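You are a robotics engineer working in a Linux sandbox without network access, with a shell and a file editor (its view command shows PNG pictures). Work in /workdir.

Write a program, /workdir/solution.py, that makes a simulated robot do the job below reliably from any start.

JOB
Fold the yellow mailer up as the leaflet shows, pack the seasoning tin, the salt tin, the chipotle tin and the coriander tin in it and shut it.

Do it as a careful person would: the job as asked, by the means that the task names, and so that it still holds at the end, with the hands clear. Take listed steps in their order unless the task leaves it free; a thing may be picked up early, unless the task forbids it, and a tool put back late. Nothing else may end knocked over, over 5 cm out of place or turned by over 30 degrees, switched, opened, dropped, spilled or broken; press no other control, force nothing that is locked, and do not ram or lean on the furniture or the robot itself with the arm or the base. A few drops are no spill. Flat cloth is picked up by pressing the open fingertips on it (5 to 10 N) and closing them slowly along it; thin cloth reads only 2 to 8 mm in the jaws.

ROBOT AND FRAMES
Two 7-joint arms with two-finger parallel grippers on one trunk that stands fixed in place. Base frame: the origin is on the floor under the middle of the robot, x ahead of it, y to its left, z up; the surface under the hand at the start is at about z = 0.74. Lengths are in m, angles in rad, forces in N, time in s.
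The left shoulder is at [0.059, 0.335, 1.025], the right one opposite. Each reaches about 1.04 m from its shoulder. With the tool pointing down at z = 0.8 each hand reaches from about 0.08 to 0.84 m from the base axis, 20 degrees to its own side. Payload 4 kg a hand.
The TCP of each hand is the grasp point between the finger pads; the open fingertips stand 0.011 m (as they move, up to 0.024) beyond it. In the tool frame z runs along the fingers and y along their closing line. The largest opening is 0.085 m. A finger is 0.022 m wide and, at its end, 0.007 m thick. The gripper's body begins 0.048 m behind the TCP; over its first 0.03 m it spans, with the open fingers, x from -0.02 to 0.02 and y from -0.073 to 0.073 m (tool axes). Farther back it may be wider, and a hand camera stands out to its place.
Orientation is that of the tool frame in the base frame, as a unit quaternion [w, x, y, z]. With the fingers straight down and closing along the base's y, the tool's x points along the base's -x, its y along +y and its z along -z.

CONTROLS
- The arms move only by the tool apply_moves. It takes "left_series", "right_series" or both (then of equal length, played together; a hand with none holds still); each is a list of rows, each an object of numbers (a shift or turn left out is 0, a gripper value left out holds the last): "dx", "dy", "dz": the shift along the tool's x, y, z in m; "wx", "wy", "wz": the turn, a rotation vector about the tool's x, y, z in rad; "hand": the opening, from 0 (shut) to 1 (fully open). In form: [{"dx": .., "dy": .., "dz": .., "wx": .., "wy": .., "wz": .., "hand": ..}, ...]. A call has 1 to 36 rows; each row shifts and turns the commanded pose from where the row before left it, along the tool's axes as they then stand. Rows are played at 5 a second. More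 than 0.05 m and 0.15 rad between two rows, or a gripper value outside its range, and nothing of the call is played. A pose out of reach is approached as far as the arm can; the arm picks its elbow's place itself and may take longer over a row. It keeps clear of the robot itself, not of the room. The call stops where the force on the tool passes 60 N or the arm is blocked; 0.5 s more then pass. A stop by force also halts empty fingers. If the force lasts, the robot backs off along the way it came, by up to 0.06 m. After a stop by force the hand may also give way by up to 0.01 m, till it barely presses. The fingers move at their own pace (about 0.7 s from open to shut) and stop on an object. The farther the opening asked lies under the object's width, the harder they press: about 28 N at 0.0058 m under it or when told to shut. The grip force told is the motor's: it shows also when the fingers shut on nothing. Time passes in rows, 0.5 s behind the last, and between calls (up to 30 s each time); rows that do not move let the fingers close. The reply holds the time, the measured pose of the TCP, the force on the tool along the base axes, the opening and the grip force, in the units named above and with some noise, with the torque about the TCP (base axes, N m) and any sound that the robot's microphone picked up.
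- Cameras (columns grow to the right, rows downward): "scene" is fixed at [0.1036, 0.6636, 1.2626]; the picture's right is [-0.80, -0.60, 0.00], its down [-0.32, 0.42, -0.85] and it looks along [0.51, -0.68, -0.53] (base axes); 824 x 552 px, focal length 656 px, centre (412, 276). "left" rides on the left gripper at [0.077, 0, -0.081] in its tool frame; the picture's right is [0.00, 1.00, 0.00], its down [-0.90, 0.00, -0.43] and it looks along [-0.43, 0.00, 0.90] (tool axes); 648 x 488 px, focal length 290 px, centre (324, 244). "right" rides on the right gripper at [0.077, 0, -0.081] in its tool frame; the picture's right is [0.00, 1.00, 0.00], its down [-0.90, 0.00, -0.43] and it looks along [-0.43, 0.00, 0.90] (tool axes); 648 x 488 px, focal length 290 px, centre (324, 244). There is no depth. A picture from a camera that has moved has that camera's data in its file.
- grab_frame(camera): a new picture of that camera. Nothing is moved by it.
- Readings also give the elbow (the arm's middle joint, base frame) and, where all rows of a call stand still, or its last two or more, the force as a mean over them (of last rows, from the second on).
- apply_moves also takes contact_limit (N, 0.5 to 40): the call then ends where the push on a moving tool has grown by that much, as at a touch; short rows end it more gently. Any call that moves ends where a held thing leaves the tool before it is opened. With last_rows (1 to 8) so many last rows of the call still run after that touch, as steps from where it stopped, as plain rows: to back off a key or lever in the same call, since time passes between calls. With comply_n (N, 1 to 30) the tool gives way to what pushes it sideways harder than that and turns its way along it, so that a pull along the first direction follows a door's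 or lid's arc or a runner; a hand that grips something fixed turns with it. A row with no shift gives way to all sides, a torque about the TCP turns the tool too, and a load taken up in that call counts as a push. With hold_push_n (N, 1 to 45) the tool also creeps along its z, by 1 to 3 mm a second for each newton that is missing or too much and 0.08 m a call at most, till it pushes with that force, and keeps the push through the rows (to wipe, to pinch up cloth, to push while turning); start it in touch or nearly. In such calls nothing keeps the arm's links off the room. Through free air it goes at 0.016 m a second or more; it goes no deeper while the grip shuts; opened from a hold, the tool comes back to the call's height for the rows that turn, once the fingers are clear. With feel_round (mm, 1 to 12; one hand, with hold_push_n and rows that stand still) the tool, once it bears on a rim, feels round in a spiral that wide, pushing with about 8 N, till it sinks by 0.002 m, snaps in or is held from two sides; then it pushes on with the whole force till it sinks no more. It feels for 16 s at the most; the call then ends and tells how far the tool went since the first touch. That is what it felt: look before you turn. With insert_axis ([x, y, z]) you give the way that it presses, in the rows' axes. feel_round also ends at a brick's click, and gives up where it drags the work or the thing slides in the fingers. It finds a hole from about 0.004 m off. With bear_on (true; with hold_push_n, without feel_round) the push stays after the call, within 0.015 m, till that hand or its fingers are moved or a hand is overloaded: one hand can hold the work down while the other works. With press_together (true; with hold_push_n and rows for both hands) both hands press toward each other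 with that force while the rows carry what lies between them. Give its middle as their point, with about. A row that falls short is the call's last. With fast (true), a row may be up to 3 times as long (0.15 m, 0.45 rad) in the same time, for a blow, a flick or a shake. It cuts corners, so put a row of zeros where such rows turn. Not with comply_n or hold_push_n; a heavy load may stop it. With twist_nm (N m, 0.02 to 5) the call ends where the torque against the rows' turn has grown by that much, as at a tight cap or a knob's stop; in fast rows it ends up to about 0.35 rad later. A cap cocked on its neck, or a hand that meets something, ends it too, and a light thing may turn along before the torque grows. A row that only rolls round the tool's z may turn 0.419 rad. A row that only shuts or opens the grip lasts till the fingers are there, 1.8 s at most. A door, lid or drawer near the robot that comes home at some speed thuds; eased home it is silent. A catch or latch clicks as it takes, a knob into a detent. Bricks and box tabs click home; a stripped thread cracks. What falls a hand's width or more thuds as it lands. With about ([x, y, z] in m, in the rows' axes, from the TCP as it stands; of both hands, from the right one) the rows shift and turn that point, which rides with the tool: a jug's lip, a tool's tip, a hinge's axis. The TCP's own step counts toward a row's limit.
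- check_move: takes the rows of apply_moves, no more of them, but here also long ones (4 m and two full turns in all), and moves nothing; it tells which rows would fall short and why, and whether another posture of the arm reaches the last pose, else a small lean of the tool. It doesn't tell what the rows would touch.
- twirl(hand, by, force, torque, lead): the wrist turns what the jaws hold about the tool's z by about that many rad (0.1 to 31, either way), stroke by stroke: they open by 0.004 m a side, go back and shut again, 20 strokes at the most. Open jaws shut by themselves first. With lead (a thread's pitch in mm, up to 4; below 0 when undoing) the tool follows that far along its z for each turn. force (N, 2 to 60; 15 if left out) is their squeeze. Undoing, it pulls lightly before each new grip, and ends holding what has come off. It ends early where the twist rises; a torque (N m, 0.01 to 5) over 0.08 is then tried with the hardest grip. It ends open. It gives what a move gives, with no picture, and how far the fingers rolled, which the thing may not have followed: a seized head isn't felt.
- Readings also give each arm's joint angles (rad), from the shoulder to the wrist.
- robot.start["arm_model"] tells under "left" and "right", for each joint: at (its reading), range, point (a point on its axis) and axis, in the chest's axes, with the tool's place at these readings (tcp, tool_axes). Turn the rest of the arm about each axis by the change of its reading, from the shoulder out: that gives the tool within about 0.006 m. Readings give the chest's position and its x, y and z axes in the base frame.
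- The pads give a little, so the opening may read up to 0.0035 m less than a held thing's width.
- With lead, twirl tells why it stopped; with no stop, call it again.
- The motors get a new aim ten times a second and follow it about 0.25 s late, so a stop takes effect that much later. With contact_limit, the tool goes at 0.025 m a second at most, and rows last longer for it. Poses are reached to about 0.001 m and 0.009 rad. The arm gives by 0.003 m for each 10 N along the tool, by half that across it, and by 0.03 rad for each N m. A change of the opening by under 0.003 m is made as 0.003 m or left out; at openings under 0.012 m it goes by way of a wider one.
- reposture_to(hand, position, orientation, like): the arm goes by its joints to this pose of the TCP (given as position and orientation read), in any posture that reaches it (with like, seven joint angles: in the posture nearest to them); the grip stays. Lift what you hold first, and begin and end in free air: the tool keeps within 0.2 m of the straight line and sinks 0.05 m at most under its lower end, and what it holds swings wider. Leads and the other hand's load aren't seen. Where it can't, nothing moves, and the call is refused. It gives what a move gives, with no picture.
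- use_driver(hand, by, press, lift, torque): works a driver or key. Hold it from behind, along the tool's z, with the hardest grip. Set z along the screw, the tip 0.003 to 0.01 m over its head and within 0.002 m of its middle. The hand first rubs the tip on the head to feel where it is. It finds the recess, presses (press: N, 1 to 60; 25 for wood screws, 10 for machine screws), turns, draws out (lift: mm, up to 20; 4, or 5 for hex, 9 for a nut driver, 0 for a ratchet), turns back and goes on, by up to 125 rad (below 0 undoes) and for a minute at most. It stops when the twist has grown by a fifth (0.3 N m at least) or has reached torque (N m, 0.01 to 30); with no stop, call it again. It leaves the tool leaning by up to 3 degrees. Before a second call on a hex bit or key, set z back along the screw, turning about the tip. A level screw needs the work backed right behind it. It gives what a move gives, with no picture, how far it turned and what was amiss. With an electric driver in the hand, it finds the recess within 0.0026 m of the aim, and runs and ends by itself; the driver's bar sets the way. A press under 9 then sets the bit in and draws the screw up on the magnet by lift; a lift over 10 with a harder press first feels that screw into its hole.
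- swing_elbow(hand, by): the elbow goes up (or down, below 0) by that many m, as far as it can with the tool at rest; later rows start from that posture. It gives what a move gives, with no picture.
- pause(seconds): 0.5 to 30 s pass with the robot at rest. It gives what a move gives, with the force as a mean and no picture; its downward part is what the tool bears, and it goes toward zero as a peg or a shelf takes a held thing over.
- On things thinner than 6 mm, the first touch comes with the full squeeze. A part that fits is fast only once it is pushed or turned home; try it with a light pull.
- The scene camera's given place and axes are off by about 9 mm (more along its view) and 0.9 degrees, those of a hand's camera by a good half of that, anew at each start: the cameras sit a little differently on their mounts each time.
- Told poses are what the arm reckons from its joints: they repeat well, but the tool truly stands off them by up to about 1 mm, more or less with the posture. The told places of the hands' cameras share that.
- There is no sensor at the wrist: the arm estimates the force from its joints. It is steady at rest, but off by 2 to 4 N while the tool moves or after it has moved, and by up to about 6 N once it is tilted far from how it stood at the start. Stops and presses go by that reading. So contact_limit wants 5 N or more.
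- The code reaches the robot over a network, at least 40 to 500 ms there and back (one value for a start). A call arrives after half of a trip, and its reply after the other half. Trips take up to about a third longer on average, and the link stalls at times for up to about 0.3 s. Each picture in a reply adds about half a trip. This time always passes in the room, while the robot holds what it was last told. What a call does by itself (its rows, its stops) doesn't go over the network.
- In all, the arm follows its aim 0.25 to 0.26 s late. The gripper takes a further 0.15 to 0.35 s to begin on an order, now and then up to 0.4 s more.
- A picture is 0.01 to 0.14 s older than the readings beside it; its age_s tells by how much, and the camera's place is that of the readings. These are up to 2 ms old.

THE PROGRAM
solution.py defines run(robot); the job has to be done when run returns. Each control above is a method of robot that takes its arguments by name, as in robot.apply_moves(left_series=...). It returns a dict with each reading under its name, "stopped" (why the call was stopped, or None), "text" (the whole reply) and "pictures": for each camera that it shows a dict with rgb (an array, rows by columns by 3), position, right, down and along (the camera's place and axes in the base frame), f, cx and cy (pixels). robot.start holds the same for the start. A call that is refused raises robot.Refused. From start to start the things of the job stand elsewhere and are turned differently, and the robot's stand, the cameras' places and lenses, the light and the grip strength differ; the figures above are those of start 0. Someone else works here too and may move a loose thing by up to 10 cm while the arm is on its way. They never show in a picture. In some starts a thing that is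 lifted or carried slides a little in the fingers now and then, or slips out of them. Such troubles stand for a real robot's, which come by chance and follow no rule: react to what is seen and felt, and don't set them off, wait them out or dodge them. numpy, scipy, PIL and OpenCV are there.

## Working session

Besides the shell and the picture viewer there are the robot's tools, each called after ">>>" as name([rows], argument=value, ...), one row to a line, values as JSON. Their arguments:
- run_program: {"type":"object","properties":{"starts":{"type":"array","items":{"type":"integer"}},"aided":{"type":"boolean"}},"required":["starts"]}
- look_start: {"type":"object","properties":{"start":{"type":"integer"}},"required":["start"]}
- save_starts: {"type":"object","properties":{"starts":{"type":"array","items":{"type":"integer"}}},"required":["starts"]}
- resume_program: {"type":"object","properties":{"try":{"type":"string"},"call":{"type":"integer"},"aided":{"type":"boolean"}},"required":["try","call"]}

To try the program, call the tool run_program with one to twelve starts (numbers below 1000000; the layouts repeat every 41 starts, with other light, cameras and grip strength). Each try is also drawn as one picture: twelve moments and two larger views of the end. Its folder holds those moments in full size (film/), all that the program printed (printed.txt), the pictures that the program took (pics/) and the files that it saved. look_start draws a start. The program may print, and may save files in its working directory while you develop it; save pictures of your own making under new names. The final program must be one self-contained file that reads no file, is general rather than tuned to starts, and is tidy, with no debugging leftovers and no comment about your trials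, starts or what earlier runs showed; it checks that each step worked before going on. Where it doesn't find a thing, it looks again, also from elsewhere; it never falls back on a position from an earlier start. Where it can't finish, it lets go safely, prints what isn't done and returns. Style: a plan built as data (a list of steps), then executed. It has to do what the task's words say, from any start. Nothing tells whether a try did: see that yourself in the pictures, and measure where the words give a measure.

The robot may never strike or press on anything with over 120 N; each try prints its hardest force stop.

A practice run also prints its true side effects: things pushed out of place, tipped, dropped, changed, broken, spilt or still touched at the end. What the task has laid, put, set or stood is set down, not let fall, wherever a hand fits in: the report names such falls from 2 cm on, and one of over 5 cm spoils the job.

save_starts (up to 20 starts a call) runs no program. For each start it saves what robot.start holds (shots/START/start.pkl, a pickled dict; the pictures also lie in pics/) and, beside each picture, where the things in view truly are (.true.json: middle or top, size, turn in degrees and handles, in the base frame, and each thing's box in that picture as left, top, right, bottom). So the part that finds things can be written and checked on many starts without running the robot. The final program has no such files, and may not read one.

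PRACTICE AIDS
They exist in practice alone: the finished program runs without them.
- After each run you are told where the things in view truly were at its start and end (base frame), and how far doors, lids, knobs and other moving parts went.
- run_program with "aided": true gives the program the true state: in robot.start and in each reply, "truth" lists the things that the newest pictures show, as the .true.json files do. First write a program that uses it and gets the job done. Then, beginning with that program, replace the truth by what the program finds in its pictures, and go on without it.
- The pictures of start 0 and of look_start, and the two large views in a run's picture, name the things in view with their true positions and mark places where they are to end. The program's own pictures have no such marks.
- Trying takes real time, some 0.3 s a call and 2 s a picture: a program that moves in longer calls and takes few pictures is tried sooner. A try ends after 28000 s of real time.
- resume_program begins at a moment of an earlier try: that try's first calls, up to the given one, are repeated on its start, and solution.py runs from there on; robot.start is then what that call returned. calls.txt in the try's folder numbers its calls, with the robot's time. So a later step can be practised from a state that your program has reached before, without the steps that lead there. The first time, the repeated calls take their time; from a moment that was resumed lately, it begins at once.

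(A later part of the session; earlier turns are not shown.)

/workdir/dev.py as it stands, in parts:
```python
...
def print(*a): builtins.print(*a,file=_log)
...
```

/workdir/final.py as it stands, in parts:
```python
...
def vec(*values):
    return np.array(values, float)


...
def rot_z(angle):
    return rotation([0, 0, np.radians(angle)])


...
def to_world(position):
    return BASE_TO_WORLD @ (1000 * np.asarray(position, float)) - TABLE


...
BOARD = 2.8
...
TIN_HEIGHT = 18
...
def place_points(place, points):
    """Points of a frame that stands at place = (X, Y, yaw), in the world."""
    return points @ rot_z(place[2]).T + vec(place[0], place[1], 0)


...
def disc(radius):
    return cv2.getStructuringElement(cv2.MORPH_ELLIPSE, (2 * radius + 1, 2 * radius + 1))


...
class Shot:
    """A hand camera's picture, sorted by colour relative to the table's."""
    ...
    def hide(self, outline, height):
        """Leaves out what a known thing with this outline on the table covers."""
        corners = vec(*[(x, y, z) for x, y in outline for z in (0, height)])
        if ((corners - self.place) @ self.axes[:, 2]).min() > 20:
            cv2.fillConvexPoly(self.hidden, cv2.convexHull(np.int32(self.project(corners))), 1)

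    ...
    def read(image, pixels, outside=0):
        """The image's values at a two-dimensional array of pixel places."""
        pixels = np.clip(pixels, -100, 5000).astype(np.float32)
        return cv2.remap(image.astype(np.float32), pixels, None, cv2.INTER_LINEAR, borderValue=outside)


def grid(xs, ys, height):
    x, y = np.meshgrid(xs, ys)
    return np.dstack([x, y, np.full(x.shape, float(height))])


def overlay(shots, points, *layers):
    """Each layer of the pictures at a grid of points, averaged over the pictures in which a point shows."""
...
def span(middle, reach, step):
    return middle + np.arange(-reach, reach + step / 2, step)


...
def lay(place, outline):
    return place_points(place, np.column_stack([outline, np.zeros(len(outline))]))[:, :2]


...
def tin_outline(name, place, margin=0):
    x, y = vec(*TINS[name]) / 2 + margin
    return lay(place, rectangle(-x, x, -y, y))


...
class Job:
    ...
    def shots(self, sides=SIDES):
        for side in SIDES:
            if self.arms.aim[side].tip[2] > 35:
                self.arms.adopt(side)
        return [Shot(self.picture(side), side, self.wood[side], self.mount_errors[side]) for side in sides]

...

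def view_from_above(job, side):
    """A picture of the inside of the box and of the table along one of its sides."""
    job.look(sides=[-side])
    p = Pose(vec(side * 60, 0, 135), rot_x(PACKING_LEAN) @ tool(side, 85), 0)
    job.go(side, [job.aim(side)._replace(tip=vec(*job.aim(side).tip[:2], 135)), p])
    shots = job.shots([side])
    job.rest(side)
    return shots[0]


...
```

```bash
cd /workdir && cat src/c_eyes.py; grep -n "grab" runs/079_start22/calls.txt | sed -n '1,200p' | awk '{print $1,$2,$3,$4,$5}' | tr '\n' ';' | cut -c1-1500; ls runs/079_start22/pics | head -100 | tr '\n' ' '
```

```text
# ---------------------------------------------------------------- pictures

def disc(radius):
    return cv2.getStructuringElement(cv2.MORPH_ELLIPSE, (2 * radius + 1, 2 * radius + 1))


def wood_colour(pictures):
    """The table's colour in one camera: the commonest one that is warm but not yellow."""
    pixels = np.vstack([picture["rgb"][::4, ::4].reshape(-1, 3) for picture in pictures]) + 1.0
    shares = pixels / pixels[:, :1]
    warm = (shares[:, 2] > 0.42) & (shares[:, 2] < 0.82) & (pixels[:, 0] > 70)
    return np.median(shares[warm], axis=0) * np.median(pixels[warm, 0])


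class Shot:
    """A hand camera's picture, sorted by colour relative to the table's."""

    def __init__(self, picture, side, wood, mount_error):
        self.side = side
        self.told_place = to_world(picture["position"])
        self.told_axes = BASE_TO_WORLD @ np.column_stack([picture[axis] for axis in ("right", "down", "along")])
        self.focal, self.centre = picture["f"], vec(picture["cx"], picture["cy"]) - 0.5
        self.mount(mount_error)
        rgb = cv2.GaussianBlur(picture["rgb"].astype(np.float32), (0, 0), 0.7) / wood.astype(np.float32)
        red, green, blue = np.moveaxis(rgb + 0.02, 2, 0)
        warm, cool = np.log(red / green), np.log(blue / green)
        plain = (abs(warm) < 0.12) & (cool > -0.33) & (cool < 0.12) & (green > 0.4)
        exposure = np.median(green[plain]) if plain.mean() > 0.03 else 1.0
        light = green / exposure
        self.yellow = ((green - blue) / exposure).astype(np.float32)
        self.wood = plain & (light > 0.45)
        self.board = (cool < -0.7) & (warm > -0.15) & (warm < 0.45) & (light > 0.2)
        dark = (rgb.max(axis=2) < 0.33 * exposure) & ~self.board
        self.hidden = cv2.dilate(cv2.morphologyEx(dark.astype(np.uint8), cv2.MORPH_OPEN, disc(5)), disc(3))
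        self.label = (cool > 0.08) & (abs(warm) < 0.3) & (light > 0.85)
        self.metal = (cool - warm) * (abs(warm) < 0.3) * (light > 0.35)
        self.goods = ((cool > -1.3) | (warm < -0.3)) & (rgb.max(axis=2) > 0.3 * exposure)
        self.lids = {"seasoning": (warm > 0.8) & (red > 0.25 * exposure),
                     "salt": (warm < -0.4) & (cool < -0.3) & (light > 0.2),
                     "coriander": (warm < -0.4) & (cool > 0.35) & (light > 0.15),
                     "chipotle": (warm > 0.12) & (warm < 0.7) & (light > 0.12) & (light < 0.72)}

    def mount(self, error):
        self.place = self.told_place + self.told_axes @ error[:3]
        self.axes = self.told_axes @ rotation(np.radians(error[3:]))

    def project(self, points):
        local = (points - self.place) @ self.axes
        return self.centre + self.focal * local[..., :2] / np.maximum(local[..., 2:], 1e-3)

    def hide(self, outline, height):
        """Leaves out what a known thing with this outline on the table covers."""
        corners = vec(*[(x, y, z) for x, y in outline for z in (0, height)])
        if ((corners - self.place) @ self.axes[:, 2]).min() > 20:
            cv2.fillConvexPoly(self.hidden, cv2.convexHull(np.int32(self.project(corners))), 1)

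    def rays(self, pixels):
        return np.column_stack([(pixels - self.centre) / self.focal, np.ones(len(pixels))]) @ self.axes.T

    @staticmethod
    def read(image, pixels, outside=0):
        """The image's values at a two-dimensional array of pixel places."""
        pixels = np.clip(pixels, -100, 5000).astype(np.float32)
        return cv2.remap(image.astype(np.float32), pixels, None, cv2.INTER_LINEAR, borderValue=outside)


def grid(xs, ys, height):
    x, y = np.meshgrid(xs, ys)
    return np.dstack([x, y, np.full(x.shape, float(height))])


def overlay(shots, points, *layers):
    """Each layer of the pictures at a grid of points, averaged over the pictures in which a point shows."""
    sums, count = [0] * len(layers), 0
    for shot in shots:
        pixels = shot.project(points)
        shown = 1 - shot.read(shot.hidden, pixels, outside=1)
        count = count + shown
        sums = [total + shown * shot.read(layer(shot), pixels) for total, layer in zip(sums, layers)]
    return [total / np.maximum(count, 1) for total in sums]


# ---------------------------------------------------------------- finding the mailer

Rim = namedtuple("Rim", "panel point outward cut")
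PANEL_NAMES = list(PANELS)


def panel_edges(name):
    """Each edge of a panel: its ends, its outward normal, and whether it is cut rather than creased."""
    outline = PANELS[name].outline
    creases = [(vec(*p.hinge), vec(*p.outward)) for key, p in PANELS.items() if p.parent and name in (key, p.parent)]
    for start, end in zip(outline, np.roll(outline, -1, axis=0)):
        normal = vec(end[1] - start[1], start[0] - end[0]) / np.linalg.norm(end - start)
        creased = any(abs((start - at) @ out) + abs((end - at) @ out) < 1 for at, out in creases)
        along_ears = name in ("front", "back") and normal[1] == 0
        yield start, end, normal, not (creased or along_ears)


def make_rim(spacing=5):
    samples = []
    for index, name in enumerate(PANELS):
        for start, end, normal, cut in panel_edges(name):
            count = max(1, int(np.linalg.norm(end - start) / spacing))
            samples += [(index, start + (end - start) * (i + 0.5) / count, normal, cut) for i in range(count)]
    return Rim(*map(np.array, zip(*samples)))


def make_slabs():
    """Each panel as planes (normal, offset) that bound it, and which of these are cut edges."""
    slabs = []
    for name in PANELS:
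        planes = [(0, 0, 1, BOARD, False), (0, 0, -1, 0, False)]
        planes += [(*normal, 0, normal @ start, cut) for start, _, normal, cut in panel_edges(name)]
        planes = np.array(planes, float)
        slabs.append((planes[:, :3], planes[:, 3], planes[:, 4] > 0))
    return slabs


RIM, SLABS = make_rim(), make_slabs()


def world_frames(place, angles):
    turn = rot_z(place[2])
    frames = fold(angles)
    axes = np.array([turn @ frames[name][0] for name in PANELS])
    return axes, place_points(place, np.array([frames[name][1] for name in PANELS]))


def cast(frames, origin, rays):
    """For each ray the panel whose yellow it meets first, or -1 for a cut edge or nothing."""
    nearest, met = np.full(len(rays), np.inf), np.full(len(rays), -1)
    for index, (axes, shift, (normals, offsets, cut)) in enumerate(zip(*frames, SLABS)):
        rate = rays @ (axes @ normals.T) + 1e-12
        reach = (offsets - normals @ (axes.T @ (origin - shift))) / rate
        entries = np.where(rate < 0, reach, -np.inf)
        entry = entries.max(axis=1)
        hit = (entry < np.where(rate > 0, reach, np.inf).min(axis=1)) & (entry > 0) & (entry < nearest)
        nearest[hit] = entry[hit]
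        met[hit] = np.where(cut[entries[hit].argmax(axis=1)], -1, index)
    return met


def carry(frames, panel, points):
    return np.einsum("nij,nj->ni", frames[0][panel], points) + frames[1][panel]


Match = namedtuple("Match", "panel point normal pixel found")


def match_rim(shot, frames, window, chosen=slice(None), overlaps=False):
    """Where the yellow should end in a picture, and the nearest places within a window where it does.
    With overlaps, a change of shade also counts where one panel stands in front of another."""
    panel, point, outward, _ = (column[chosen] for column in RIM)
    facing = np.einsum("ni,ni->n", frames[0][:, :, 2], shot.place - frames[1]) > BOARD / 2
    point = np.column_stack([point, BOARD * facing[panel]])
    flat = np.zeros((len(panel), 1))
    pixel, beyond, along = (shot.project(carry(frames, panel, point + step)) for step in (
        0, np.hstack([outward, flat]), np.hstack([-outward[:, 1:], outward[:, :1], flat])))
    normal = (along - pixel)[:, ::-1] * (1, -1)
    normal *= np.sign(np.einsum("ni,ni->n", normal, beyond - pixel))[:, None]
    normal /= np.linalg.norm(normal, axis=1, keepdims=True) + 1e-9
    keep = shot.read(shot.hidden, pixel[None], outside=1)[0] < 0.5
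    keep &= ((pixel > 8) & (pixel < 2 * shot.centre - 8)).all(axis=1)
    keep &= (carry(frames, panel, point) - shot.place) @ shot.axes[:, 2] > 110
    keep[keep] = cast(frames, shot.place, shot.rays((pixel - 2.5 * normal)[keep])) == panel[keep]
    overlap = np.zeros(len(keep), bool)
    if overlaps:
        behind = cast(frames, shot.place, shot.rays((pixel + 4 * normal)[keep]))
        overlap[keep] = (behind >= 0) & (behind != panel[keep]) & RIM.cut[chosen][keep]
    keep[keep] = overlap[keep] | (cast(frames, shot.place, shot.rays((pixel + 1.2 * normal)[keep])) < 0)
    panel, point, normal, pixel, overlap = (column[keep] for column in (panel, point, normal, pixel, overlap))
    if not len(panel):
        return Match(panel, point, normal, pixel, np.zeros(0, bool))
    offsets = np.arange(-window - 2, window + 2.01, 0.5)
    profile = shot.read(shot.yellow, pixel[:, None] + offsets[:, None] * normal[:, None])
    drop = profile[:, :-4] - profile[:, 4:]
    drop[overlap] = 2 * abs(drop[overlap])
    offsets = offsets[2:-2]
    peaks = (drop[:, 1:-1] >= drop[:, :-2]) & (drop[:, 1:-1] >= drop[:, 2:])
    peaks &= (drop[:, 1:-1] > 0.22 * profile[:, 1:-5]) & (drop[:, 1:-1] > 0.05) & (profile[:, 1:-5] > 0.14)
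    best = 1 + (peaks * np.sqrt(abs(drop[:, 1:-1])) * np.exp(-(offsets[1:-1] / window) ** 2)).argmax(axis=1)
    before, peak, after = (drop[np.arange(len(best)), best + i] for i in (-1, 0, 1))
    offset = offsets[best] + np.clip(0.25 * (after - before) / (2 * peak - before - after + 1e-9), -0.5, 0.5)
    return Match(panel, point, normal, pixel + offset[:, None] * normal, peaks.any(axis=1))


def search_place(shots, angles, xs, ys, yaws):
    """The place on a grid at which the mailer covers the most yellow and the least bare table."""
    middles = np.array([panel.outline.mean(axis=0) for panel in PANELS.values()])
    panel = RIM.panel[::7]
    inset = 0.85 * RIM.point[::7] + 0.15 * middles[panel]
    points = carry(world_frames((0, 0, 0), angles), panel, np.column_stack([inset, np.full(len(panel), BOARD)]))
    places = grid(xs, ys, 0).reshape(-1, 1, 3)
    weights = [shot.board.astype(np.float32) - shot.wood for shot in shots]
    scores = np.array([sum(shot.read(weight, shot.project(places + points @ rot_z(yaw).T)).sum(axis=1)
                           for shot, weight in zip(shots, weights)) for yaw in yaws])
    turn, spot_index = np.unravel_index(scores.argmax(), scores.shape)
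    return vec(*places[spot_index, 0, :2], yaws[turn])


def span(middle, reach, step):
    return middle + np.arange(-reach, reach + step / 2, step)


def find_place(shots, angles, around, reach, turn):
    for distance, step, angle, angle_step in ((reach, 20, turn, 10), (25, 5, 10, 2.5)):
        around = search_place(shots, angles, span(around[0], distance, step), span(around[1], distance, step),
                              span(around[2], angle, angle_step))
    return around


def fit_mailer(shots, place, angles, free=(), windows=(10, 5, 2.5), chosen=slice(None), errors=None):
    """Refines the place and the free creases on the yellow's edges; also the cameras' mounts, if given."""
    def unpack(x):
        if errors is not None:
            for side, error in zip(SIDES, x[-12:].reshape(2, 6)):
                errors[side] = error
            for shot in shots:
                shot.mount(errors[shot.side])
        return x[:3], {**angles, **dict(zip(free, x[3:]))}

    def misfit(x, matches):
        frames = world_frames(*unpack(x))
        gaps = [np.einsum("ni,ni->n", shot.project(carry(frames, m.panel, m.point)) - m.pixel, m.normal)[m.found]
                for shot, m in zip(shots, matches)]
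        return np.concatenate(gaps + [(x - first) / leeway])

    first = vec(*place, *(angles.get(name, 0) for name in free))
    leeway = vec(3, 3, 1, *[12] * len(free))
    if errors is not None:
        first = np.concatenate([first, errors[RIGHT], errors[LEFT]])
        leeway = np.concatenate([10 * leeway, 2 * [10, 10, 10, 2, 2, 2]])
    x = first
    for window in windows:
        frames = world_frames(*unpack(x))
        matches = [match_rim(shot, frames, window, chosen) for shot in shots]
        x = least_squares(misfit, x, args=(matches,), loss="cauchy", f_scale=window / 4, max_nfev=12, xtol=1e-5).x
    return unpack(x)


def agreement(shots, place, angles, chosen=slice(None), window=2.0, overlaps=False):
    """How many of the expected edge points are found in the pictures, and how many are expected."""
    frames = world_frames(place, angles)
    found = np.concatenate([match_rim(shot, frames, window, chosen, overlaps).found for shot in shots])
    return int(found.sum()), len(found)


def carried_by(name):
    names = [name]
    for other, panel in PANELS.items():
        if panel.parent in names:
            names.append(other)
    return np.isin(RIM.panel, [PANEL_NAMES.index(other) for other in names])


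def merit(shots, place, angles, name):
    """How well the pictures bear out the edges of a panel and of all that it carries."""
    found, expected = agreement(shots, place, angles, carried_by(name), 3.0, True)
    return found - 0.3 * expected


def outline_misfit(shots, place, angles):
    """At how many spots of the pictures there is yellow but should be none, or the other way round."""
    frames, total = world_frames(place, angles), 0
    for shot in shots:
        pixels = grid(*(np.arange(0, 2 * middle, 4) for middle in shot.centre), 0)[..., :2]
        expected = cast(frames, shot.place, shot.rays(pixels.reshape(-1, 2))).reshape(pixels.shape[:2]) >= 0
        total += (abs(shot.read(shot.board, pixels) - expected) * (1 - shot.read(shot.hidden, pixels))).sum()
    return total


def scan_crease(shots, place, angles, name, low, high):
    """The angle of a crease that fits the pictures best, or else the one nearest to that expected."""
    def score(angle):
        return merit(shots, place, {**angles, name: angle}, name) - 0.04 * abs(angle - angles.get(name, 0))
    return max(np.arange(low, high + 1, 2.5 if name in ("back", "lid") else 5), key=score)


# ---------------------------------------------------------------- finding the tins and the free table

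Tin = namedtuple("Tin", "place score")


def tin_pattern(name, yaw, cell):
    """What a tin's top looks like: coloured ends round a white label, and neither outside."""
    width, length = TINS[name]
    steps = span(0, cell * round(48 / cell), cell)
    across, along = np.moveaxis(abs(grid(steps, steps, 0) @ rot_z(yaw))[..., :2], 2, 0)
    inside = lambda w, l: np.clip(np.minimum(w / 2 - across, l / 2 - along) / cell + 0.5, 0, 1)
    top, label = inside(width, length), inside(width - 4, 0.65 * length)
    ends, ring = top - label, inside(width + 12, length + 12) - top
    ends, label, ring = (area / area.sum() for area in (ends, label, ring))
    return np.float32(ends - 0.5 * ring - 0.7 * label), np.float32(label - 0.5 * ring - 0.7 * ends)


def search_tin(shots, name, xs, ys, yaws, height):
    colour, white = overlay(shots, grid(xs, ys, height), lambda shot: shot.lids[name], lambda shot: shot.label)
    best = Tin(None, -1)
    for yaw in yaws:
        responses = [cv2.filter2D(np.float32(layer), -1, pattern, borderType=cv2.BORDER_CONSTANT)
                     for layer, pattern in zip((colour, white), tin_pattern(name, yaw, xs[1] - xs[0]))]
        scores = np.sqrt(np.maximum(responses[0], 0) * np.maximum(responses[1], 0))
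        row, column = np.unravel_index(scores.argmax(), scores.shape)
        if scores[row, column] > best.score:
            best = Tin(vec(xs[column], ys[row], yaw), scores[row, column])
    return best


def find_tin(shots, name, around, reach, height=TIN_HEIGHT, least=0.45):
    """The place of an upright tin whose top is at this height, or None."""
    x, y, yaw = search_tin(shots, name, span(around[0], reach[0] + 45, 3), span(around[1], reach[1] + 45, 3),
                           span(0, 90, 12), height).place
    tin = search_tin(shots, name, span(x, 55, 1), span(y, 55, 1), span(yaw, 10, 1.25), height)
    return tin.place if tin.score > least else None


def metal_patches(shots, size, height, around, reach):
    """The places of patches of bare metal that have about this size at this height, the likeliest first."""
    cell, found = 1.5, []
    xs, ys = span(around[0], reach[0] + 45, cell), span(around[1], reach[1] + 45, cell)
    for shot in shots:
        metal, = overlay([shot], grid(xs, ys, height), lambda shot: shot.metal)
        for level in (0.1, 0.16, 0.22, 0.28):
            patches = cv2.morphologyEx(np.uint8(metal > level), cv2.MORPH_OPEN, disc(2))
            for contour in cv2.findContours(patches, cv2.RETR_EXTERNAL, cv2.CHAIN_APPROX_NONE)[0]:
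                (x, y), sides, yaw = cv2.minAreaRect(contour)
                score = 0.35 - abs(cell * np.sort(sides) / size - 1) @ (1, 2.5)
                if score > 0 and cv2.contourArea(contour) > 0.75 * np.prod(sides):
                    yaw = wrap(yaw + 90 * (sides[0] > sides[1]), 180)
                    found.append(Tin(vec(xs[0] + cell * x, ys[0] + cell * y, yaw), score))
    return [tin.place for tin in sorted(found, key=lambda tin: -tin.score)]


class TableMap:
    """The free table top as a raster, with its front edge and the foot of whatever stands at the back."""
    CELL = 5
    XS, YS = span(0, 700, CELL), span(550, 500, CELL)

    def __init__(self, shots, covered):
        wood, = overlay(shots, grid(self.XS, self.YS, 0), lambda shot: shot.wood)
        covered = cv2.dilate(covered, disc(3))
        bare = (covered == 0) & (abs(self.XS) < 500)
        rows = (wood ** 2 * bare).sum(axis=1) / bare.sum(axis=1)
        self.edge = self.YS[1 + (rows[3:90] - rows[:87]).argmax()]
        free = np.uint8((wood > 0.45) | (covered > 0)) * np.uint8(self.YS[:, None] > self.edge)
        free = cv2.morphologyEx(cv2.morphologyEx(free, cv2.MORPH_CLOSE, disc(2)), cv2.MORPH_OPEN, disc(4))
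        _, labels, stats, _ = cv2.connectedComponentsWithStats(free)
        self.free = np.uint8(labels == 1 + stats[1:, cv2.CC_STAT_AREA].argmax())
        blocked = (self.free == 0) & (self.YS[:, None] > self.edge + 300)
        self.back = self.YS[blocked[:, abs(self.XS) < 150].any(axis=1)].min(initial=self.YS[-1])
        self.to_blocked = self.distances(np.uint8(blocked))
        self.to_rim = self.distances(1 - self.free)

    @classmethod
    def distances(cls, mask):
        return cls.CELL * cv2.distanceTransform(1 - mask, cv2.DIST_L2, 5)

    @classmethod
    def cells(cls, points):
        cells = np.round((np.asarray(points)[..., :2] - (cls.XS[0], cls.YS[0])) / cls.CELL).astype(np.int32)
        return np.clip(cells, 0, (len(cls.XS) - 1, len(cls.YS) - 1)).astype(np.int32)

    @classmethod
    def value(cls, raster, points):
        cells = cls.cells(points)
        return raster[cells[..., 1], cells[..., 0]]

    @classmethod
    def cover(cls, polygons):
        mask = np.zeros((len(cls.YS), len(cls.XS)), np.uint8)
        for polygon in polygons:
            cv2.fillConvexPoly(mask, cls.cells(polygon), 1)
        return mask


def lay(place, outline):
    return place_points(place, np.column_stack([outline, np.zeros(len(outline))]))[:, :2]


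def blank_outlines(place):
    return [lay(place, panel.outline) for panel in PANELS.values()]


def tin_outline(name, place, margin=0):
    x, y = vec(*TINS[name]) / 2 + margin
    return lay(place, rectangle(-x, x, -y, y))
5:5 6.8 s grab_frame ;6:6 6.9 s grab_frame ;8:8 8.8 s grab_frame ;9:9 8.9 s grab_frame ;11:11 11.4 s grab_frame ;12:12 11.6 s grab_frame ;14:14 14.5 s grab_frame ;15:15 14.6 s grab_frame ;17:17 19.8 s grab_frame ;18:18 19.9 s grab_frame ;19:19 24.0 s grab_frame ;20:20 24.4 s grab_frame ;23:23 28.0 s grab_frame ;25:25 29.4 s grab_frame ;34:34 41.3 s grab_frame ;38:38 47.5 s grab_frame ;40:40 49.0 s grab_frame ;49:49 62.5 s grab_frame ;52:52 65.7 s grab_frame ;53:53 65.8 s grab_frame ;55:55 68.3 s grab_frame ;56:56 68.4 s grab_frame ;61:61 76.7 s grab_frame ;62:62 76.8 s grab_frame ;64:64 78.4 s grab_frame ;65:65 78.6 s grab_frame ;70:70 85.5 s grab_frame ;71:71 85.7 s grab_frame ;73:73 87.3 s grab_frame ;74:74 87.5 s grab_frame ;79:79 94.6 s grab_frame ;80:80 94.8 s grab_frame ;81:81 95.0 s grab_frame ;82:82 95.2 s grab_frame ;84:84 98.5 s grab_frame ;88:88 104.8 s grab_frame ;103:103 137.3 s grab_frame ;112:112 161.1 s grab_frame ;113:113 161.2 s grab_frame ;116:116 170.8 s grab_frame ;128:128 210.9 s grab_frame ;129:129 211.0 s grab_frame ;131:131 213.9 s grab_frame ;137:137 227.6 s grab_frame ;145:145 240.6 s grab_frame ;155:155 274.3 s grab_frame ;156:156 274.4 s grab_frame ;158:158 277.1 s grab_frame ;180:180 332.6 s grab_frame ;181:181 332.7 s grab_frame ;183:183 336.3 s grab_frame ;205:205 395.7 s grab_frame ;206:206 395.9 s grab_frame ;208:208 399.5 s grab_frame ;226:226 434.7 s grab_frame ;227:227 434.8 s grab_frame ;229:229 438.1 s grab_frame ;233:233 442.6 s grab_fr
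377_left.json 377_left.png 380_left.json 380_left.png 382_left.json 382_left.png 387_right.json 387_right.png 392_left.json 392_left.png 393_right.json 393_right.png 395_left.json 395_left.png 397_right.json 397_right.png 398_left.json 398_left.png 408_right.json 408_right.png 409_left.json 409_left.png 412_left.json 412_left.png 416_left.json 416_left.png 418_left.json 418_left.png 424_right.json 424_right.png 430_left.json 430_left.png 431_right.json 431_right.png 433_left.json 433_left.png 438_right.json 438_right.png 439_left.json 439_left.png 442_left.json 442_left.png 444_left.json 444_left.png 459_right.json 459_right.png 460_left.json 460_left.png 463_left.json 463_left.png 465_left.json 465_left.png 471_right.json 471_right.png 474_left.json 474_left.png 475_right.json 475_right.png 477_left.json 477_left.png 482_right.json 482_right.png 483_left.json 483_left.png 485_right.json 485_right.png 486_left.json 486_left.png 491_left.json 491_left.png 493_left.json 493_left.png 498_right.json 498_right.png 503_left.json 503_left.png 504_right.json 504_right.png 506_left.json 506_left.png 508_right.json 508_right.png 509_left.json 509_left.png 519_right.json 519_right.png 520_left.json 520_left.png 523_left.json 523_left.png 525_left.json 525_left.png 530_right.json 530_right.png 536_left.json 536_left.png 542_right.json 542_right.png 543_left.json 543_left.png 
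```

```bash
cd /workdir && ls runs/079_start22/pics | sed -n 100,125p | tr '\n' ' '; python3 - <<'E'
from PIL import Image
import glob
fs=['542_right','543_left']
import os
L=sorted(f for f in os.listdir('runs/079_start22/pics') if f.endswith('png'))
print(L[40:56])
ims=[Image.open('runs/079_start22/pics/'+f) for f in ('525_left.png','530_right.png','536_left.png','542_right.png')]
W=Image.new('RGB',(648*2,488*2))
for i,m in enumerate(ims): W.paste(m,(648*(i%2),488*(i//2)))
W.save('/tmp/v.png')
E
```

```text
543_left.png 546_right.json 546_right.png 549_right.json 549_right.png 554_left.json 554_left.png 559_right.json 559_right.png 560_left.json 560_left.png 562_right.json 562_right.png 564_right.json 564_right.png 565_left.json 565_left.png 567_right.json 567_right.png 568_left.json 568_left.png 570_right.json 570_right.png 571_left.json 571_left.png 573_right.json ['508_right.png', '509_left.png', '519_right.png', '520_left.png', '523_left.png', '525_left.png', '530_right.png', '536_left.png', '542_right.png', '543_left.png', '546_right.png', '549_right.png', '554_left.png', '559_right.png', '560_left.png', '562_right.png']
```

View /tmp/v.png

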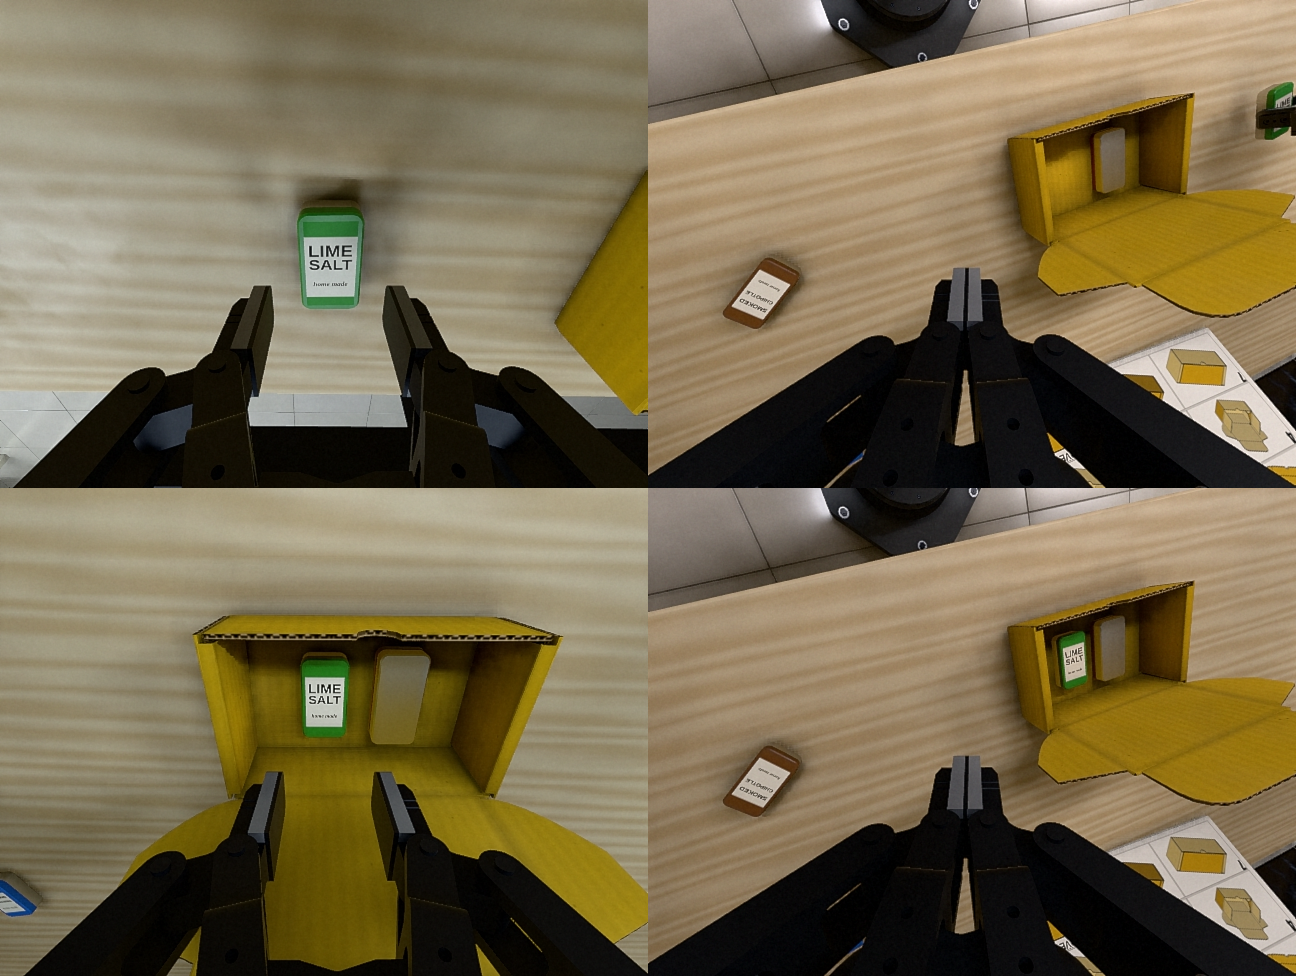

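```bash
cd /workdir && python3 - <<'E'
from PIL import Image
ims=[Image.open('runs/079_start22/pics/'+f) for f in ('559_right.png','562_right.png')]
W=Image.new('RGB',(648*2,488))
for i,m in enumerate(ims): W.paste(m,(648*(i%2),488*(i//2)))
W.save('/tmp/v.png')
E
```

```text
(no output)
```

View /tmp/v.png

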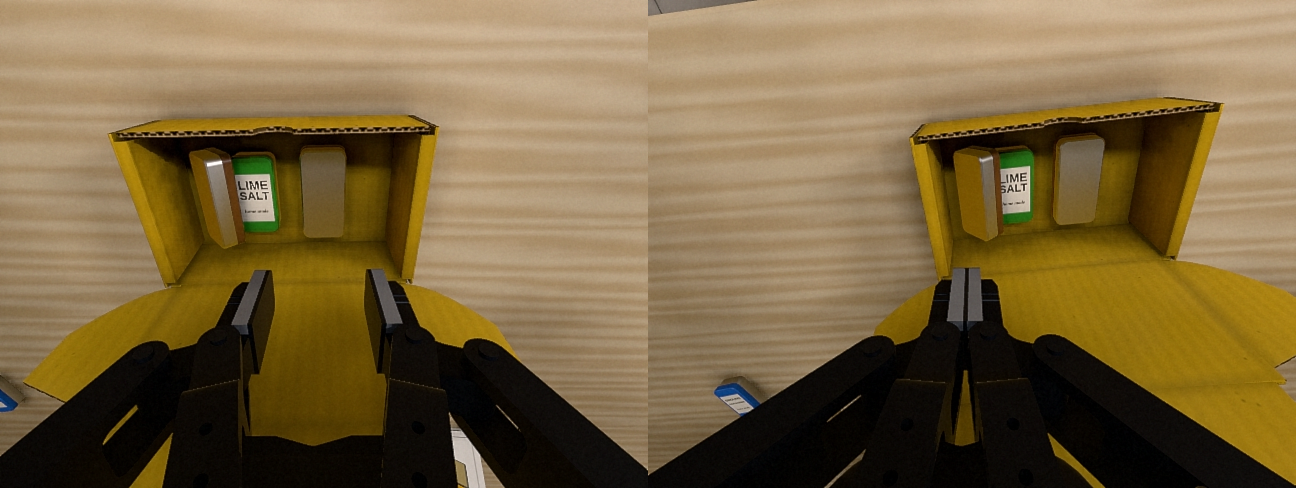

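```bash
cd /workdir && cat data.py | head -40; cat > /tmp/t.py <<'E'
import sys; sys.path.insert(0,'/workdir')
from final import *
import json, glob, pickle
from PIL import Image
def load(f):
    j=json.load(open(f[:-4]+'.json')); j['rgb']=np.array(Image.open(f).convert('RGB')); return j
print(json.load(open('runs/079_start22/pics/562_right.json')))
E
python3 /tmp/t.py; ls runs/079_start22 | head -30; cat devrun.py | head -80
```

```text
import pickle,glob,numpy as np,json
from PIL import Image
def load(d):
    S=pickle.load(open(d+'/shots.pkl','rb'))
    F=[f for f in sorted(glob.glob(d+'/pics/*.png'),key=lambda f:int(f.split('/')[-1].split('_')[0])) if '/000_' not in f and not f.endswith('_scene.png')]
    S=[s for s in S if s['cam']!='scene']
    F=F[-len(S):]
    for s,f in zip(S,F): s['pic']['rgb']=np.array(Image.open(f).convert('RGB')); s['file']=f; s['side']=1 if s['cam']=='right' else -1
    return S
def fine_place(T):
    """mailer place from truth, refined by the parts' pivots"""
    m=T['mailer']; X,Y,yaw=-m['centre'][1]*1000,m['centre'][0]*1000,m['yaw']+90
    return np.array([X,Y,(yaw+180)%360-180])
{'position': [0.3818, -0.0454, 0.9733], 'right': [0.0977, 0.9952, 0.0097], 'down': [0.8556, -0.089, 0.5101], 'along': [0.5085, -0.0415, -0.8601], 'f': 290.4, 'cx': 324.0, 'cy': 244.0, 'age_s': 0.019}
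calls.txt
film
film.png
joints.txt
log.txt
pics
printed.txt
shots.pkl
solution.py
state_390.pkl
state_491.pkl
"""dev: runs final.py with logging against the truth; state saved after every step for resuming"""
import sys, time, pickle, glob, os, traceback
import final as F, numpy as np
from final import *
from rec import *
np.set_printoptions(precision=1,suppress=True,linewidth=200)
AB=lambda n:''.join(w[0] for w in n.split()).upper() if ' ' in n else n[:2]
def tru(r):
    m=r.T.get('mailer')
    return (vec(-m['centre'][1]*1000,m['centre'][0]*1000,wrap(m['yaw']+90)) if m else None),{NM[n]:t['now'] for n,t in r.T.items() if 'now' in t},(m or {}).get('tilt')
Arms.force=lambda self,side: BASE_TO_WORLD @ vec(*self.reply[f"{NAME[side]}_force"])
JF=open('joints.txt','w',buffering=1)
def main(robot,state=None,until=None,plan=None):
    r=Rec(robot); job=Job(r)
    if 'left_position' not in robot.start: raise SystemExit
    if state:
        job.__dict__.update(pickle.load(open(state,'rb')));
        job.arms.clicks=job.__dict__.pop('clicks',0)
        if isinstance(job.packed,set): job.packed={n:vec(25 if n in('chipotle','coriander') else -25,3) for n in job.packed}
        r.n=int(state.split('_')[-1][:-4])
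        for s in SIDES: job.arms.aim[s]=job.arms.aim[s]._replace(gap=round(job.arms.aim[s].gap))
    look=Job.look; t0=time.time()
    def lk(self,scans=(),sides=SIDES):
        prior=(self.place.copy(),dict(self.angles),set()); n0=len(r.shots); seen={}
        try:
            mv=look(self,scans,sides)
            if mv>25: log('  MOVED',round(mv))
            return mv
        finally:
            for s in r.shots[n0:]:
                s.update(prior=prior,scans=dict(scans),group=n0,wood=self.wood,errors=self.mount_errors,result=(self.place,self.angles)); seen.update({NM[n]:t['now'] for n,t in s['truth'].items() if 'now' in t})
            pickle.dump(r.shots,open('shots.pkl','wb'))
            p,a,tilt=tru(r)
            if p is not None:
                e=self.place-p; e[2]=wrap(e[2])
                log(f'  look#{r.n}',p,('ERR'+str(e)) if (abs(e)>[1.6,1.6,1.1]).any() else '',f'tilt{tilt}' if tilt else '',' '.join(f'{AB(n)}={v:.0f}'+(f'({self.angle(n):.0f})' if abs(v-self.angle(n))>3 else '') for n,v in sorted(seen.items()) if abs(v-self.angle(n))>3 or n in dict(scans) or abs(v-last.get(n,0))>4)); last.update(seen)
            else: log(f'  look#{r.n}',self.place,' '.join(f'{AB(n)}={v:.0f}' for n,v in sorted(self.angles.items()) if n in dict(scans) or abs(v-last.get(n,0))>4)); last.update(self.angles)
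    last={}; Job.look=lk
    ft=F.find_tin
    def find(shots,name,around,reach,height=18,least=.45,overturned=False):
        x=ft(shots,name,around,reach,height,least); t=r.T.get(name+' tin')
        pickle.dump(r.shots,open('shots.pkl','wb'))
        if overturned: name+=' OV' 
        if t:
            p=vec(-t['centre'][1]*1000,t['centre'][0]*1000,t['yaw']+90)
            if (x is None and (overturned or t['tilt']<170)) or (x is not None and np.linalg.norm(x[:2]-p[:2])>2.5): log(f'  tin#{r.n}',name,x,'true',p,t['centre'][2],t['tilt'])
        elif x is None: log(f'  tin#{r.n}',name,None)
        return x
    F.find_tin=find; ot=Job.on_table
    def ot2(job,places):
        x=ot(job,places); log(f'  metal#{r.n}',x,len(places)); return x
    Job.on_table=ot2
    ml=F.measure_lid
    def mlid(job):
        n0=len(r.shots); ml(job); sh=job.shots()
        log('  lid merits',job.angle('lid'),job.angle('flap'),[(l,f,round(outline_misfit(sh,job.place,{**job.angles,'lid':l,'flap':f}))) for l,f in((52.5,52),(80,90),(85,90),(87.5,90),(90,90),(90,52))])
    F.measure_lid=mlid
    call=Arms.call; ext={}
    def cl(self,c,**kw):
        x=call(self,c,**kw)
        if c=='check_move' and 'short' in x['text']: log('   check:',x['text'][:200])
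        if c in('apply_moves','reposture_to','swing_elbow'):
            builtins.print(r.n,c[:3],*[f"{NAME[s][0]} tip {self.measured(s).tip.round()} q {np.array(x[NAME[s]+'_joint angles'])} el {to_world(x[NAME[s]+'_elbow']).round()} F {self.force(s).round()}" for s in SIDES],file=JF)
            for s in SIDES:
                q=np.array(x[NAME[s]+'_joint angles']); f=np.linalg.norm(x[NAME[s]+'_force']); ext['F'+NAME[s][0]]=max(ext.get('F'+NAME[s][0],0),round(f))
                for j,l in enumerate([2.8,2.05,2.8,2.4,2.5,1.9,2.9]):
                    if abs(q[j])>l: k=f'{NAME[s][0]}q{j+1}'; ext[k]=max(ext.get(k,0),round(abs(q[j]),2))
                el=to_world(x[NAME[s]+'_elbow'])
                if el[0]>610: ext['elX']=max(ext.get('elX',0),round(el[0]))
                if np.hypot(*el[:2])<190: ext['mast']=min(ext.get('mast',999),round(np.hypot(*el[:2])))
                if q[2]>0.3: ext[NAME[s][0]+'q3+']=max(ext.get(NAME[s][0]+'q3+',0),round(q[2],2))
        return x
    Arms.call=cl; F.print=log
    for step in plan or make_plan():
        if until and until in step.name: break
        ok=carry_out(job,step)
        if ext or not ok: log(f'#{r.n} t={job.arms.reply["time"]:.0f} {time.time()-t0:.0f}s',step.name,'ok' if ok else 'FAILED',' '.join(f'{k}={v}' for k,v in ext.items()),(job.table.edge,job.table.back) if 'find' in step.name and ok else '')
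        ext.clear()
        if not ok and step.essential: break
        pickle.dump({'clicks':job.arms.clicks,**{k:v for k,v in job.__dict__.items() if k!='arms'}},open(f'state_{r.n}.pkl','wb'))
```

```bash
cd /workdir && cat > /tmp/t.py <<'E'
import sys; sys.path.insert(0,'/workdir')
from final import *
import json, glob, pickle
from PIL import Image
np.set_printoptions(precision=1,suppress=True)
def load(f):
    j=json.load(open(f[:-4]+'.json')); j['rgb']=np.array(Image.open(f).convert('RGB')); return j
# all pictures looking into the box from the "view_from_above" pose in the drop runs
for d in sorted(glob.glob('runs/07[0-9]_*')):
    try: S=pickle.load(open(d+'/shots.pkl','rb'))
    except Exception: continue
    Fs=[f for f in sorted(glob.glob(d+'/pics/*.png'),key=lambda f:int(f.split('/')[-1].split('_')[0])) if '/000_' not in f and not f.endswith('_scene.png')]
    S=[s for s in S if s['cam']!='scene']
    ref=[s for s in S if 'wood' in s]
    if not ref: continue
    place=None
    for s in S:
        if 'result' in s: place=s['result'][0]
        if place is None: continue
        side=1 if s['cam']=='right' else -1
        pos=to_world(s['pic']['position']); loc=rot_z(-place[2])@(pos-vec(*place[:2],0))
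        if abs(loc[2]-233)>6 or abs(abs(loc[0])-53)>10: continue
        f=[f for f in Fs if f.endswith(s['cam']+'.png') and np.allclose(json.load(open(f[:-4]+'.json'))['position'],s['pic']['position'],atol=2e-4)]
        if not f: continue
        shot=Shot(load(f[0]),side,ref[0]['wood'][side],ref[0]['errors'][side])
        T={n:t for n,t in s['truth'].items() if n.endswith(' tin')}
        inb={}
        for n,t in T.items():
            l=(rot_z(-place[2])@(vec(-t['centre'][1]*1000,t['centre'][0]*1000,0)-vec(*place[:2],0)))[:2]
            if (abs(l)<(85,50)).all(): inb[n[:-4]]=(l,t['tilt'])
        res=[]
        for skip in [None]+list(inb):
            sh=Shot(load(f[0]),side,ref[0]['wood'][side],ref[0]['errors'][side])
            for n,(l,_) in inb.items():
                if n!=skip: sh.hide(lay(place,tin_outline(n,(*l,0),3)),BOARD+2*TIN_HEIGHT)
            pts=grid(span(0,78,1),span(0,45,1),BOARD+TIN_HEIGHT)
            g,=overlay([sh],place_points(place,pts),lambda s:s.goods)
            res.append((skip and skip[:2],[int(cv2.morphologyEx(np.uint8(g>.5),cv2.MORPH_OPEN,disc(r)).sum()) for r in (5,3,2)]))
        print(f[0][5:],res)
E
python3 /tmp/t.py 2>&1 | cut -c1-220
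```

```text
072_start22/pics/396_left.png [(None, [0, 84, 218])]
073_start22/pics/396_left.png [(None, [0, 112, 203])]
073_start22/pics/466_left.png [(None, [0, 44, 115]), ('se', [1974, 2031, 2113])]
073_start22/pics/516_right.png [(None, [0, 0, 0]), ('se', [1947, 1965, 1986]), ('sa', [1844, 1854, 1856])]
073_start22/pics/629_right.png [(None, [0, 0, 0]), ('se', [0, 0, 0]), ('sa', [1860, 1876, 1876]), ('ch', [0, 0, 0]), ('co', [1230, 1260, 1263])]
073_start22/pics/639_right.png [(None, [0, 0, 0]), ('se', [0, 0, 0]), ('sa', [1522, 1532, 1536]), ('ch', [0, 0, 0]), ('co', [1098, 1118, 1126])]
073_start22/pics/650_right.png [(None, [0, 0, 0]), ('se', [0, 0, 0]), ('sa', [1237, 1276, 1288]), ('ch', [0, 0, 0]), ('co', [892, 959, 965])]
074_start46/pics/435_left.png [(None, [0, 0, 111]), ('se', [1843, 1871, 2045])]
074_start46/pics/449_left.png [(None, [0, 0, 98]), ('se', [1853, 1870, 1989])]
074_start46/pics/459_left.png [(None, [0, 20, 61]), ('se', [1778, 1829, 1907])]
074_start46/pics/488_left.png [(None, [0, 20, 74]), ('se', [1923, 1981, 2046])]
074_start46/pics/517_left.png [(None, [0, 20, 49]), ('se', [1999, 2028, 2070])]
074_start46/pics/531_left.png [(None, [0, 0, 27]), ('se', [1915, 1943, 1996])]
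074_start46/pics/594_left.png [(None, [0, 64, 178]), ('se', [0, 64, 178]), ('sa', [0, 64, 244])]
074_start46/pics/610_left.png [(None, [0, 40, 136]), ('se', [0, 40, 136]), ('sa', [0, 40, 219])]
074_start46/pics/633_right.png [(None, [0, 0, 22]), ('se', [0, 0, 22]), ('sa', [0, 50, 292])]
075_start22/pics/396_left.png [(None, [0, 64, 183])]
075_start22/pics/450_left.png [(None, [0, 48, 133]), ('se', [0, 72, 144]), ('sa', [0, 48, 150])]
075_start22/pics/473_right.png [(None, [0, 0, 61]), ('se', [0, 0, 61]), ('sa', [0, 0, 107]), ('ch', [940, 961, 1031])]
075_start22/pics/483_right.png [(None, [0, 0, 0]), ('se', [0, 0, 114]), ('sa', [290, 498, 520]), ('ch', [2266, 2270, 2271])]
075_start22/pics/506_right.png [(None, [0, 0, 0]), ('se', [0, 40, 204]), ('sa', [268, 413, 468]), ('ch', [2271, 2275, 2277])]
075_start22/pics/516_right.png [(None, [0, 0, 0]), ('se', [1193, 1206, 1215]), ('sa', [1277, 1294, 1298]), ('ch', [1896, 1921, 1927])]
076_start46/pics/434_left.png [(None, [0, 40, 109]), ('se', [1850, 1936, 2072])]
076_start46/pics/448_left.png [(None, [0, 24, 111]), ('se', [1823, 1892, 2007])]
076_start46/pics/458_left.png [(None, [0, 0, 128]), ('se', [986, 1002, 1136])]
076_start46/pics/469_left.png [(None, [0, 20, 100]), ('se', [940, 986, 1075])]
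076_start46/pics/490_left.png [(None, [0, 0, 117]), ('se', [960, 982, 1102])]
077_start22/pics/395_left.png [(None, [0, 104, 185])]
077_start22/pics/455_left.png [(None, [0, 40, 175])]
077_start22/pics/500_left.png [(None, [0, 40, 120]), ('se', [2006, 2066, 2148])]
077_start22/pics/553_right.png [(None, [0, 0, 0]), ('se', [2020, 2044, 2080]), ('sa', [1848, 1853, 1854]), ('ch', [780, 845, 999])]
077_start22/pics/563_right.png [(None, [0, 0, 0]), ('se', [2000, 2016, 2028]), ('sa', [1836, 1840, 1842]), ('ch', [928, 1000, 1090])]
077_start22/pics/577_right.png [(None, [0, 0, 0]), ('se', [1983, 2012, 2033]), ('sa', [1842, 1850, 1856]), ('ch', [775, 953, 1046])]
077_start22/pics/587_right.png [(None, [0, 0, 0]), ('se', [1962, 1999, 2008]), ('sa', [1834, 1841, 1844]), ('ch', [851, 921, 1037])]
077_start22/pics/609_right.png [(None, [0, 0, 0]), ('se', [1994, 2012, 2022]), ('sa', [1826, 1840, 1842]), ('ch', [811, 919, 1045])]
078_start46/pics/434_left.png [(None, [0, 0, 89]), ('se', [1883, 1907, 2035])]
078_start46/pics/448_left.png [(None, [0, 0, 59]), ('se', [1975, 1995, 2058])]
078_start46/pics/470_left.png [(None, [0, 0, 73]), ('se', [1958, 2009, 2094])]
078_start46/pics/526_right.png [(None, [0, 0, 61]), ('se', [2131, 2155, 2220]), ('sa', [1898, 1906, 1967])]
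078_start46/pics/590_right.png [(None, [0, 0, 0]), ('se', [0, 0, 0]), ('sa', [1697, 1717, 1722]), ('ch', [0, 0, 0]), ('co', [1642, 1655, 1664])]
078_start46/pics/603_right.png [(None, [0, 0, 0]), ('se', [0, 0, 0]), ('sa', [1298, 1327, 1338]), ('ch', [0, 0, 0]), ('co', [1562, 1584, 1588])]
079_start22/pics/395_left.png [(None, [0, 92, 193])]
079_start22/pics/433_left.png [(None, [0, 44, 96]), ('se', [2200, 2266, 2326])]
079_start22/pics/477_left.png [(None, [0, 0, 97]), ('se', [2208, 2224, 2322])]
079_start22/pics/506_left.png [(None, [0, 20, 110]), ('se', [2201, 2251, 2330])]
079_start22/pics/562_right.png [(None, [0, 0, 20]), ('se', [2241, 2260, 2283]), ('sa', [1137, 1150, 1174]), ('ch', [0, 0, 316])]
```

```bash
cd /workdir; awk 'length>120{print FILENAME": "FNR": "length}' final.py; python3 -m pyflakes final.py 2>&1 | head; python3 - <<'E'
import ast,re
src=open('/workdir/final.py').read()
t=ast.parse(src)
names=[]
for n in ast.walk(t):
    if isinstance(n,(ast.FunctionDef,ast.ClassDef)): names.append(n.name)
for n in t.body:
    if isinstance(n,ast.Assign):
        for x in ast.walk(n.targets[0]):
            if isinstance(x,ast.Name): names.append(x.id)
for n in set(names):
    if len(re.findall(r'\b'+n+r'\b',src))<2: print('unused',n)
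for a in set(re.findall(r'self\.(\w+) ?[=,]',src)):
    if len(re.findall(r'\.'+a+r'\b',src))<2: print('attr',a)
E
grep -n "#" final.py | grep -v "# ---" | head; cat stub_full.py; cat S
```

```text
python3.13: No module named pyflakes
import sys; sys.path.insert(0,'/workdir')
from devrun import main
def run(robot): main(robot)
#!/bin/bash
# short summary of logs
cd /workdir; for d in runs/${1}*; do echo "== $d"; grep -v 'as much as was asked\|held thing left' $d/log.txt | awk '/look#/{ if (match($0,/ERR\[[^]]*\]/)) { s=substr($0,RSTART+4,RLENGTH-5); n=split(s,a," "); m=0; for(i=1;i<=n;i++){v=a[i]<0?-a[i]:a[i]; if(v>m)m=v}; if(m>3) print }; if (/tilt/) print; next } /tin#/{ if (/None/|| $NF!=0) print; next } /heard: click/{next} /^#/{ if (/FAILED|elX=6[3-9]|mast|q3\+|q4|q5|q6|F[rl]=([5-9][0-9])/ && !/find the blank/ && !/front wall upright ok Fr=[12][0-9] Fl=5[0-3] *$/) print; next } {print}' ; done | sed 's/; the commanded.*//; s/np.float64//g; s/\. / /g; s/\.\]/]/g; s/  */ /g' | cut -c1-190
```

```bash
cd /workdir && cp final.py final_v4.py && cp stub_full.py solution.py
```

```text
(no output)
```

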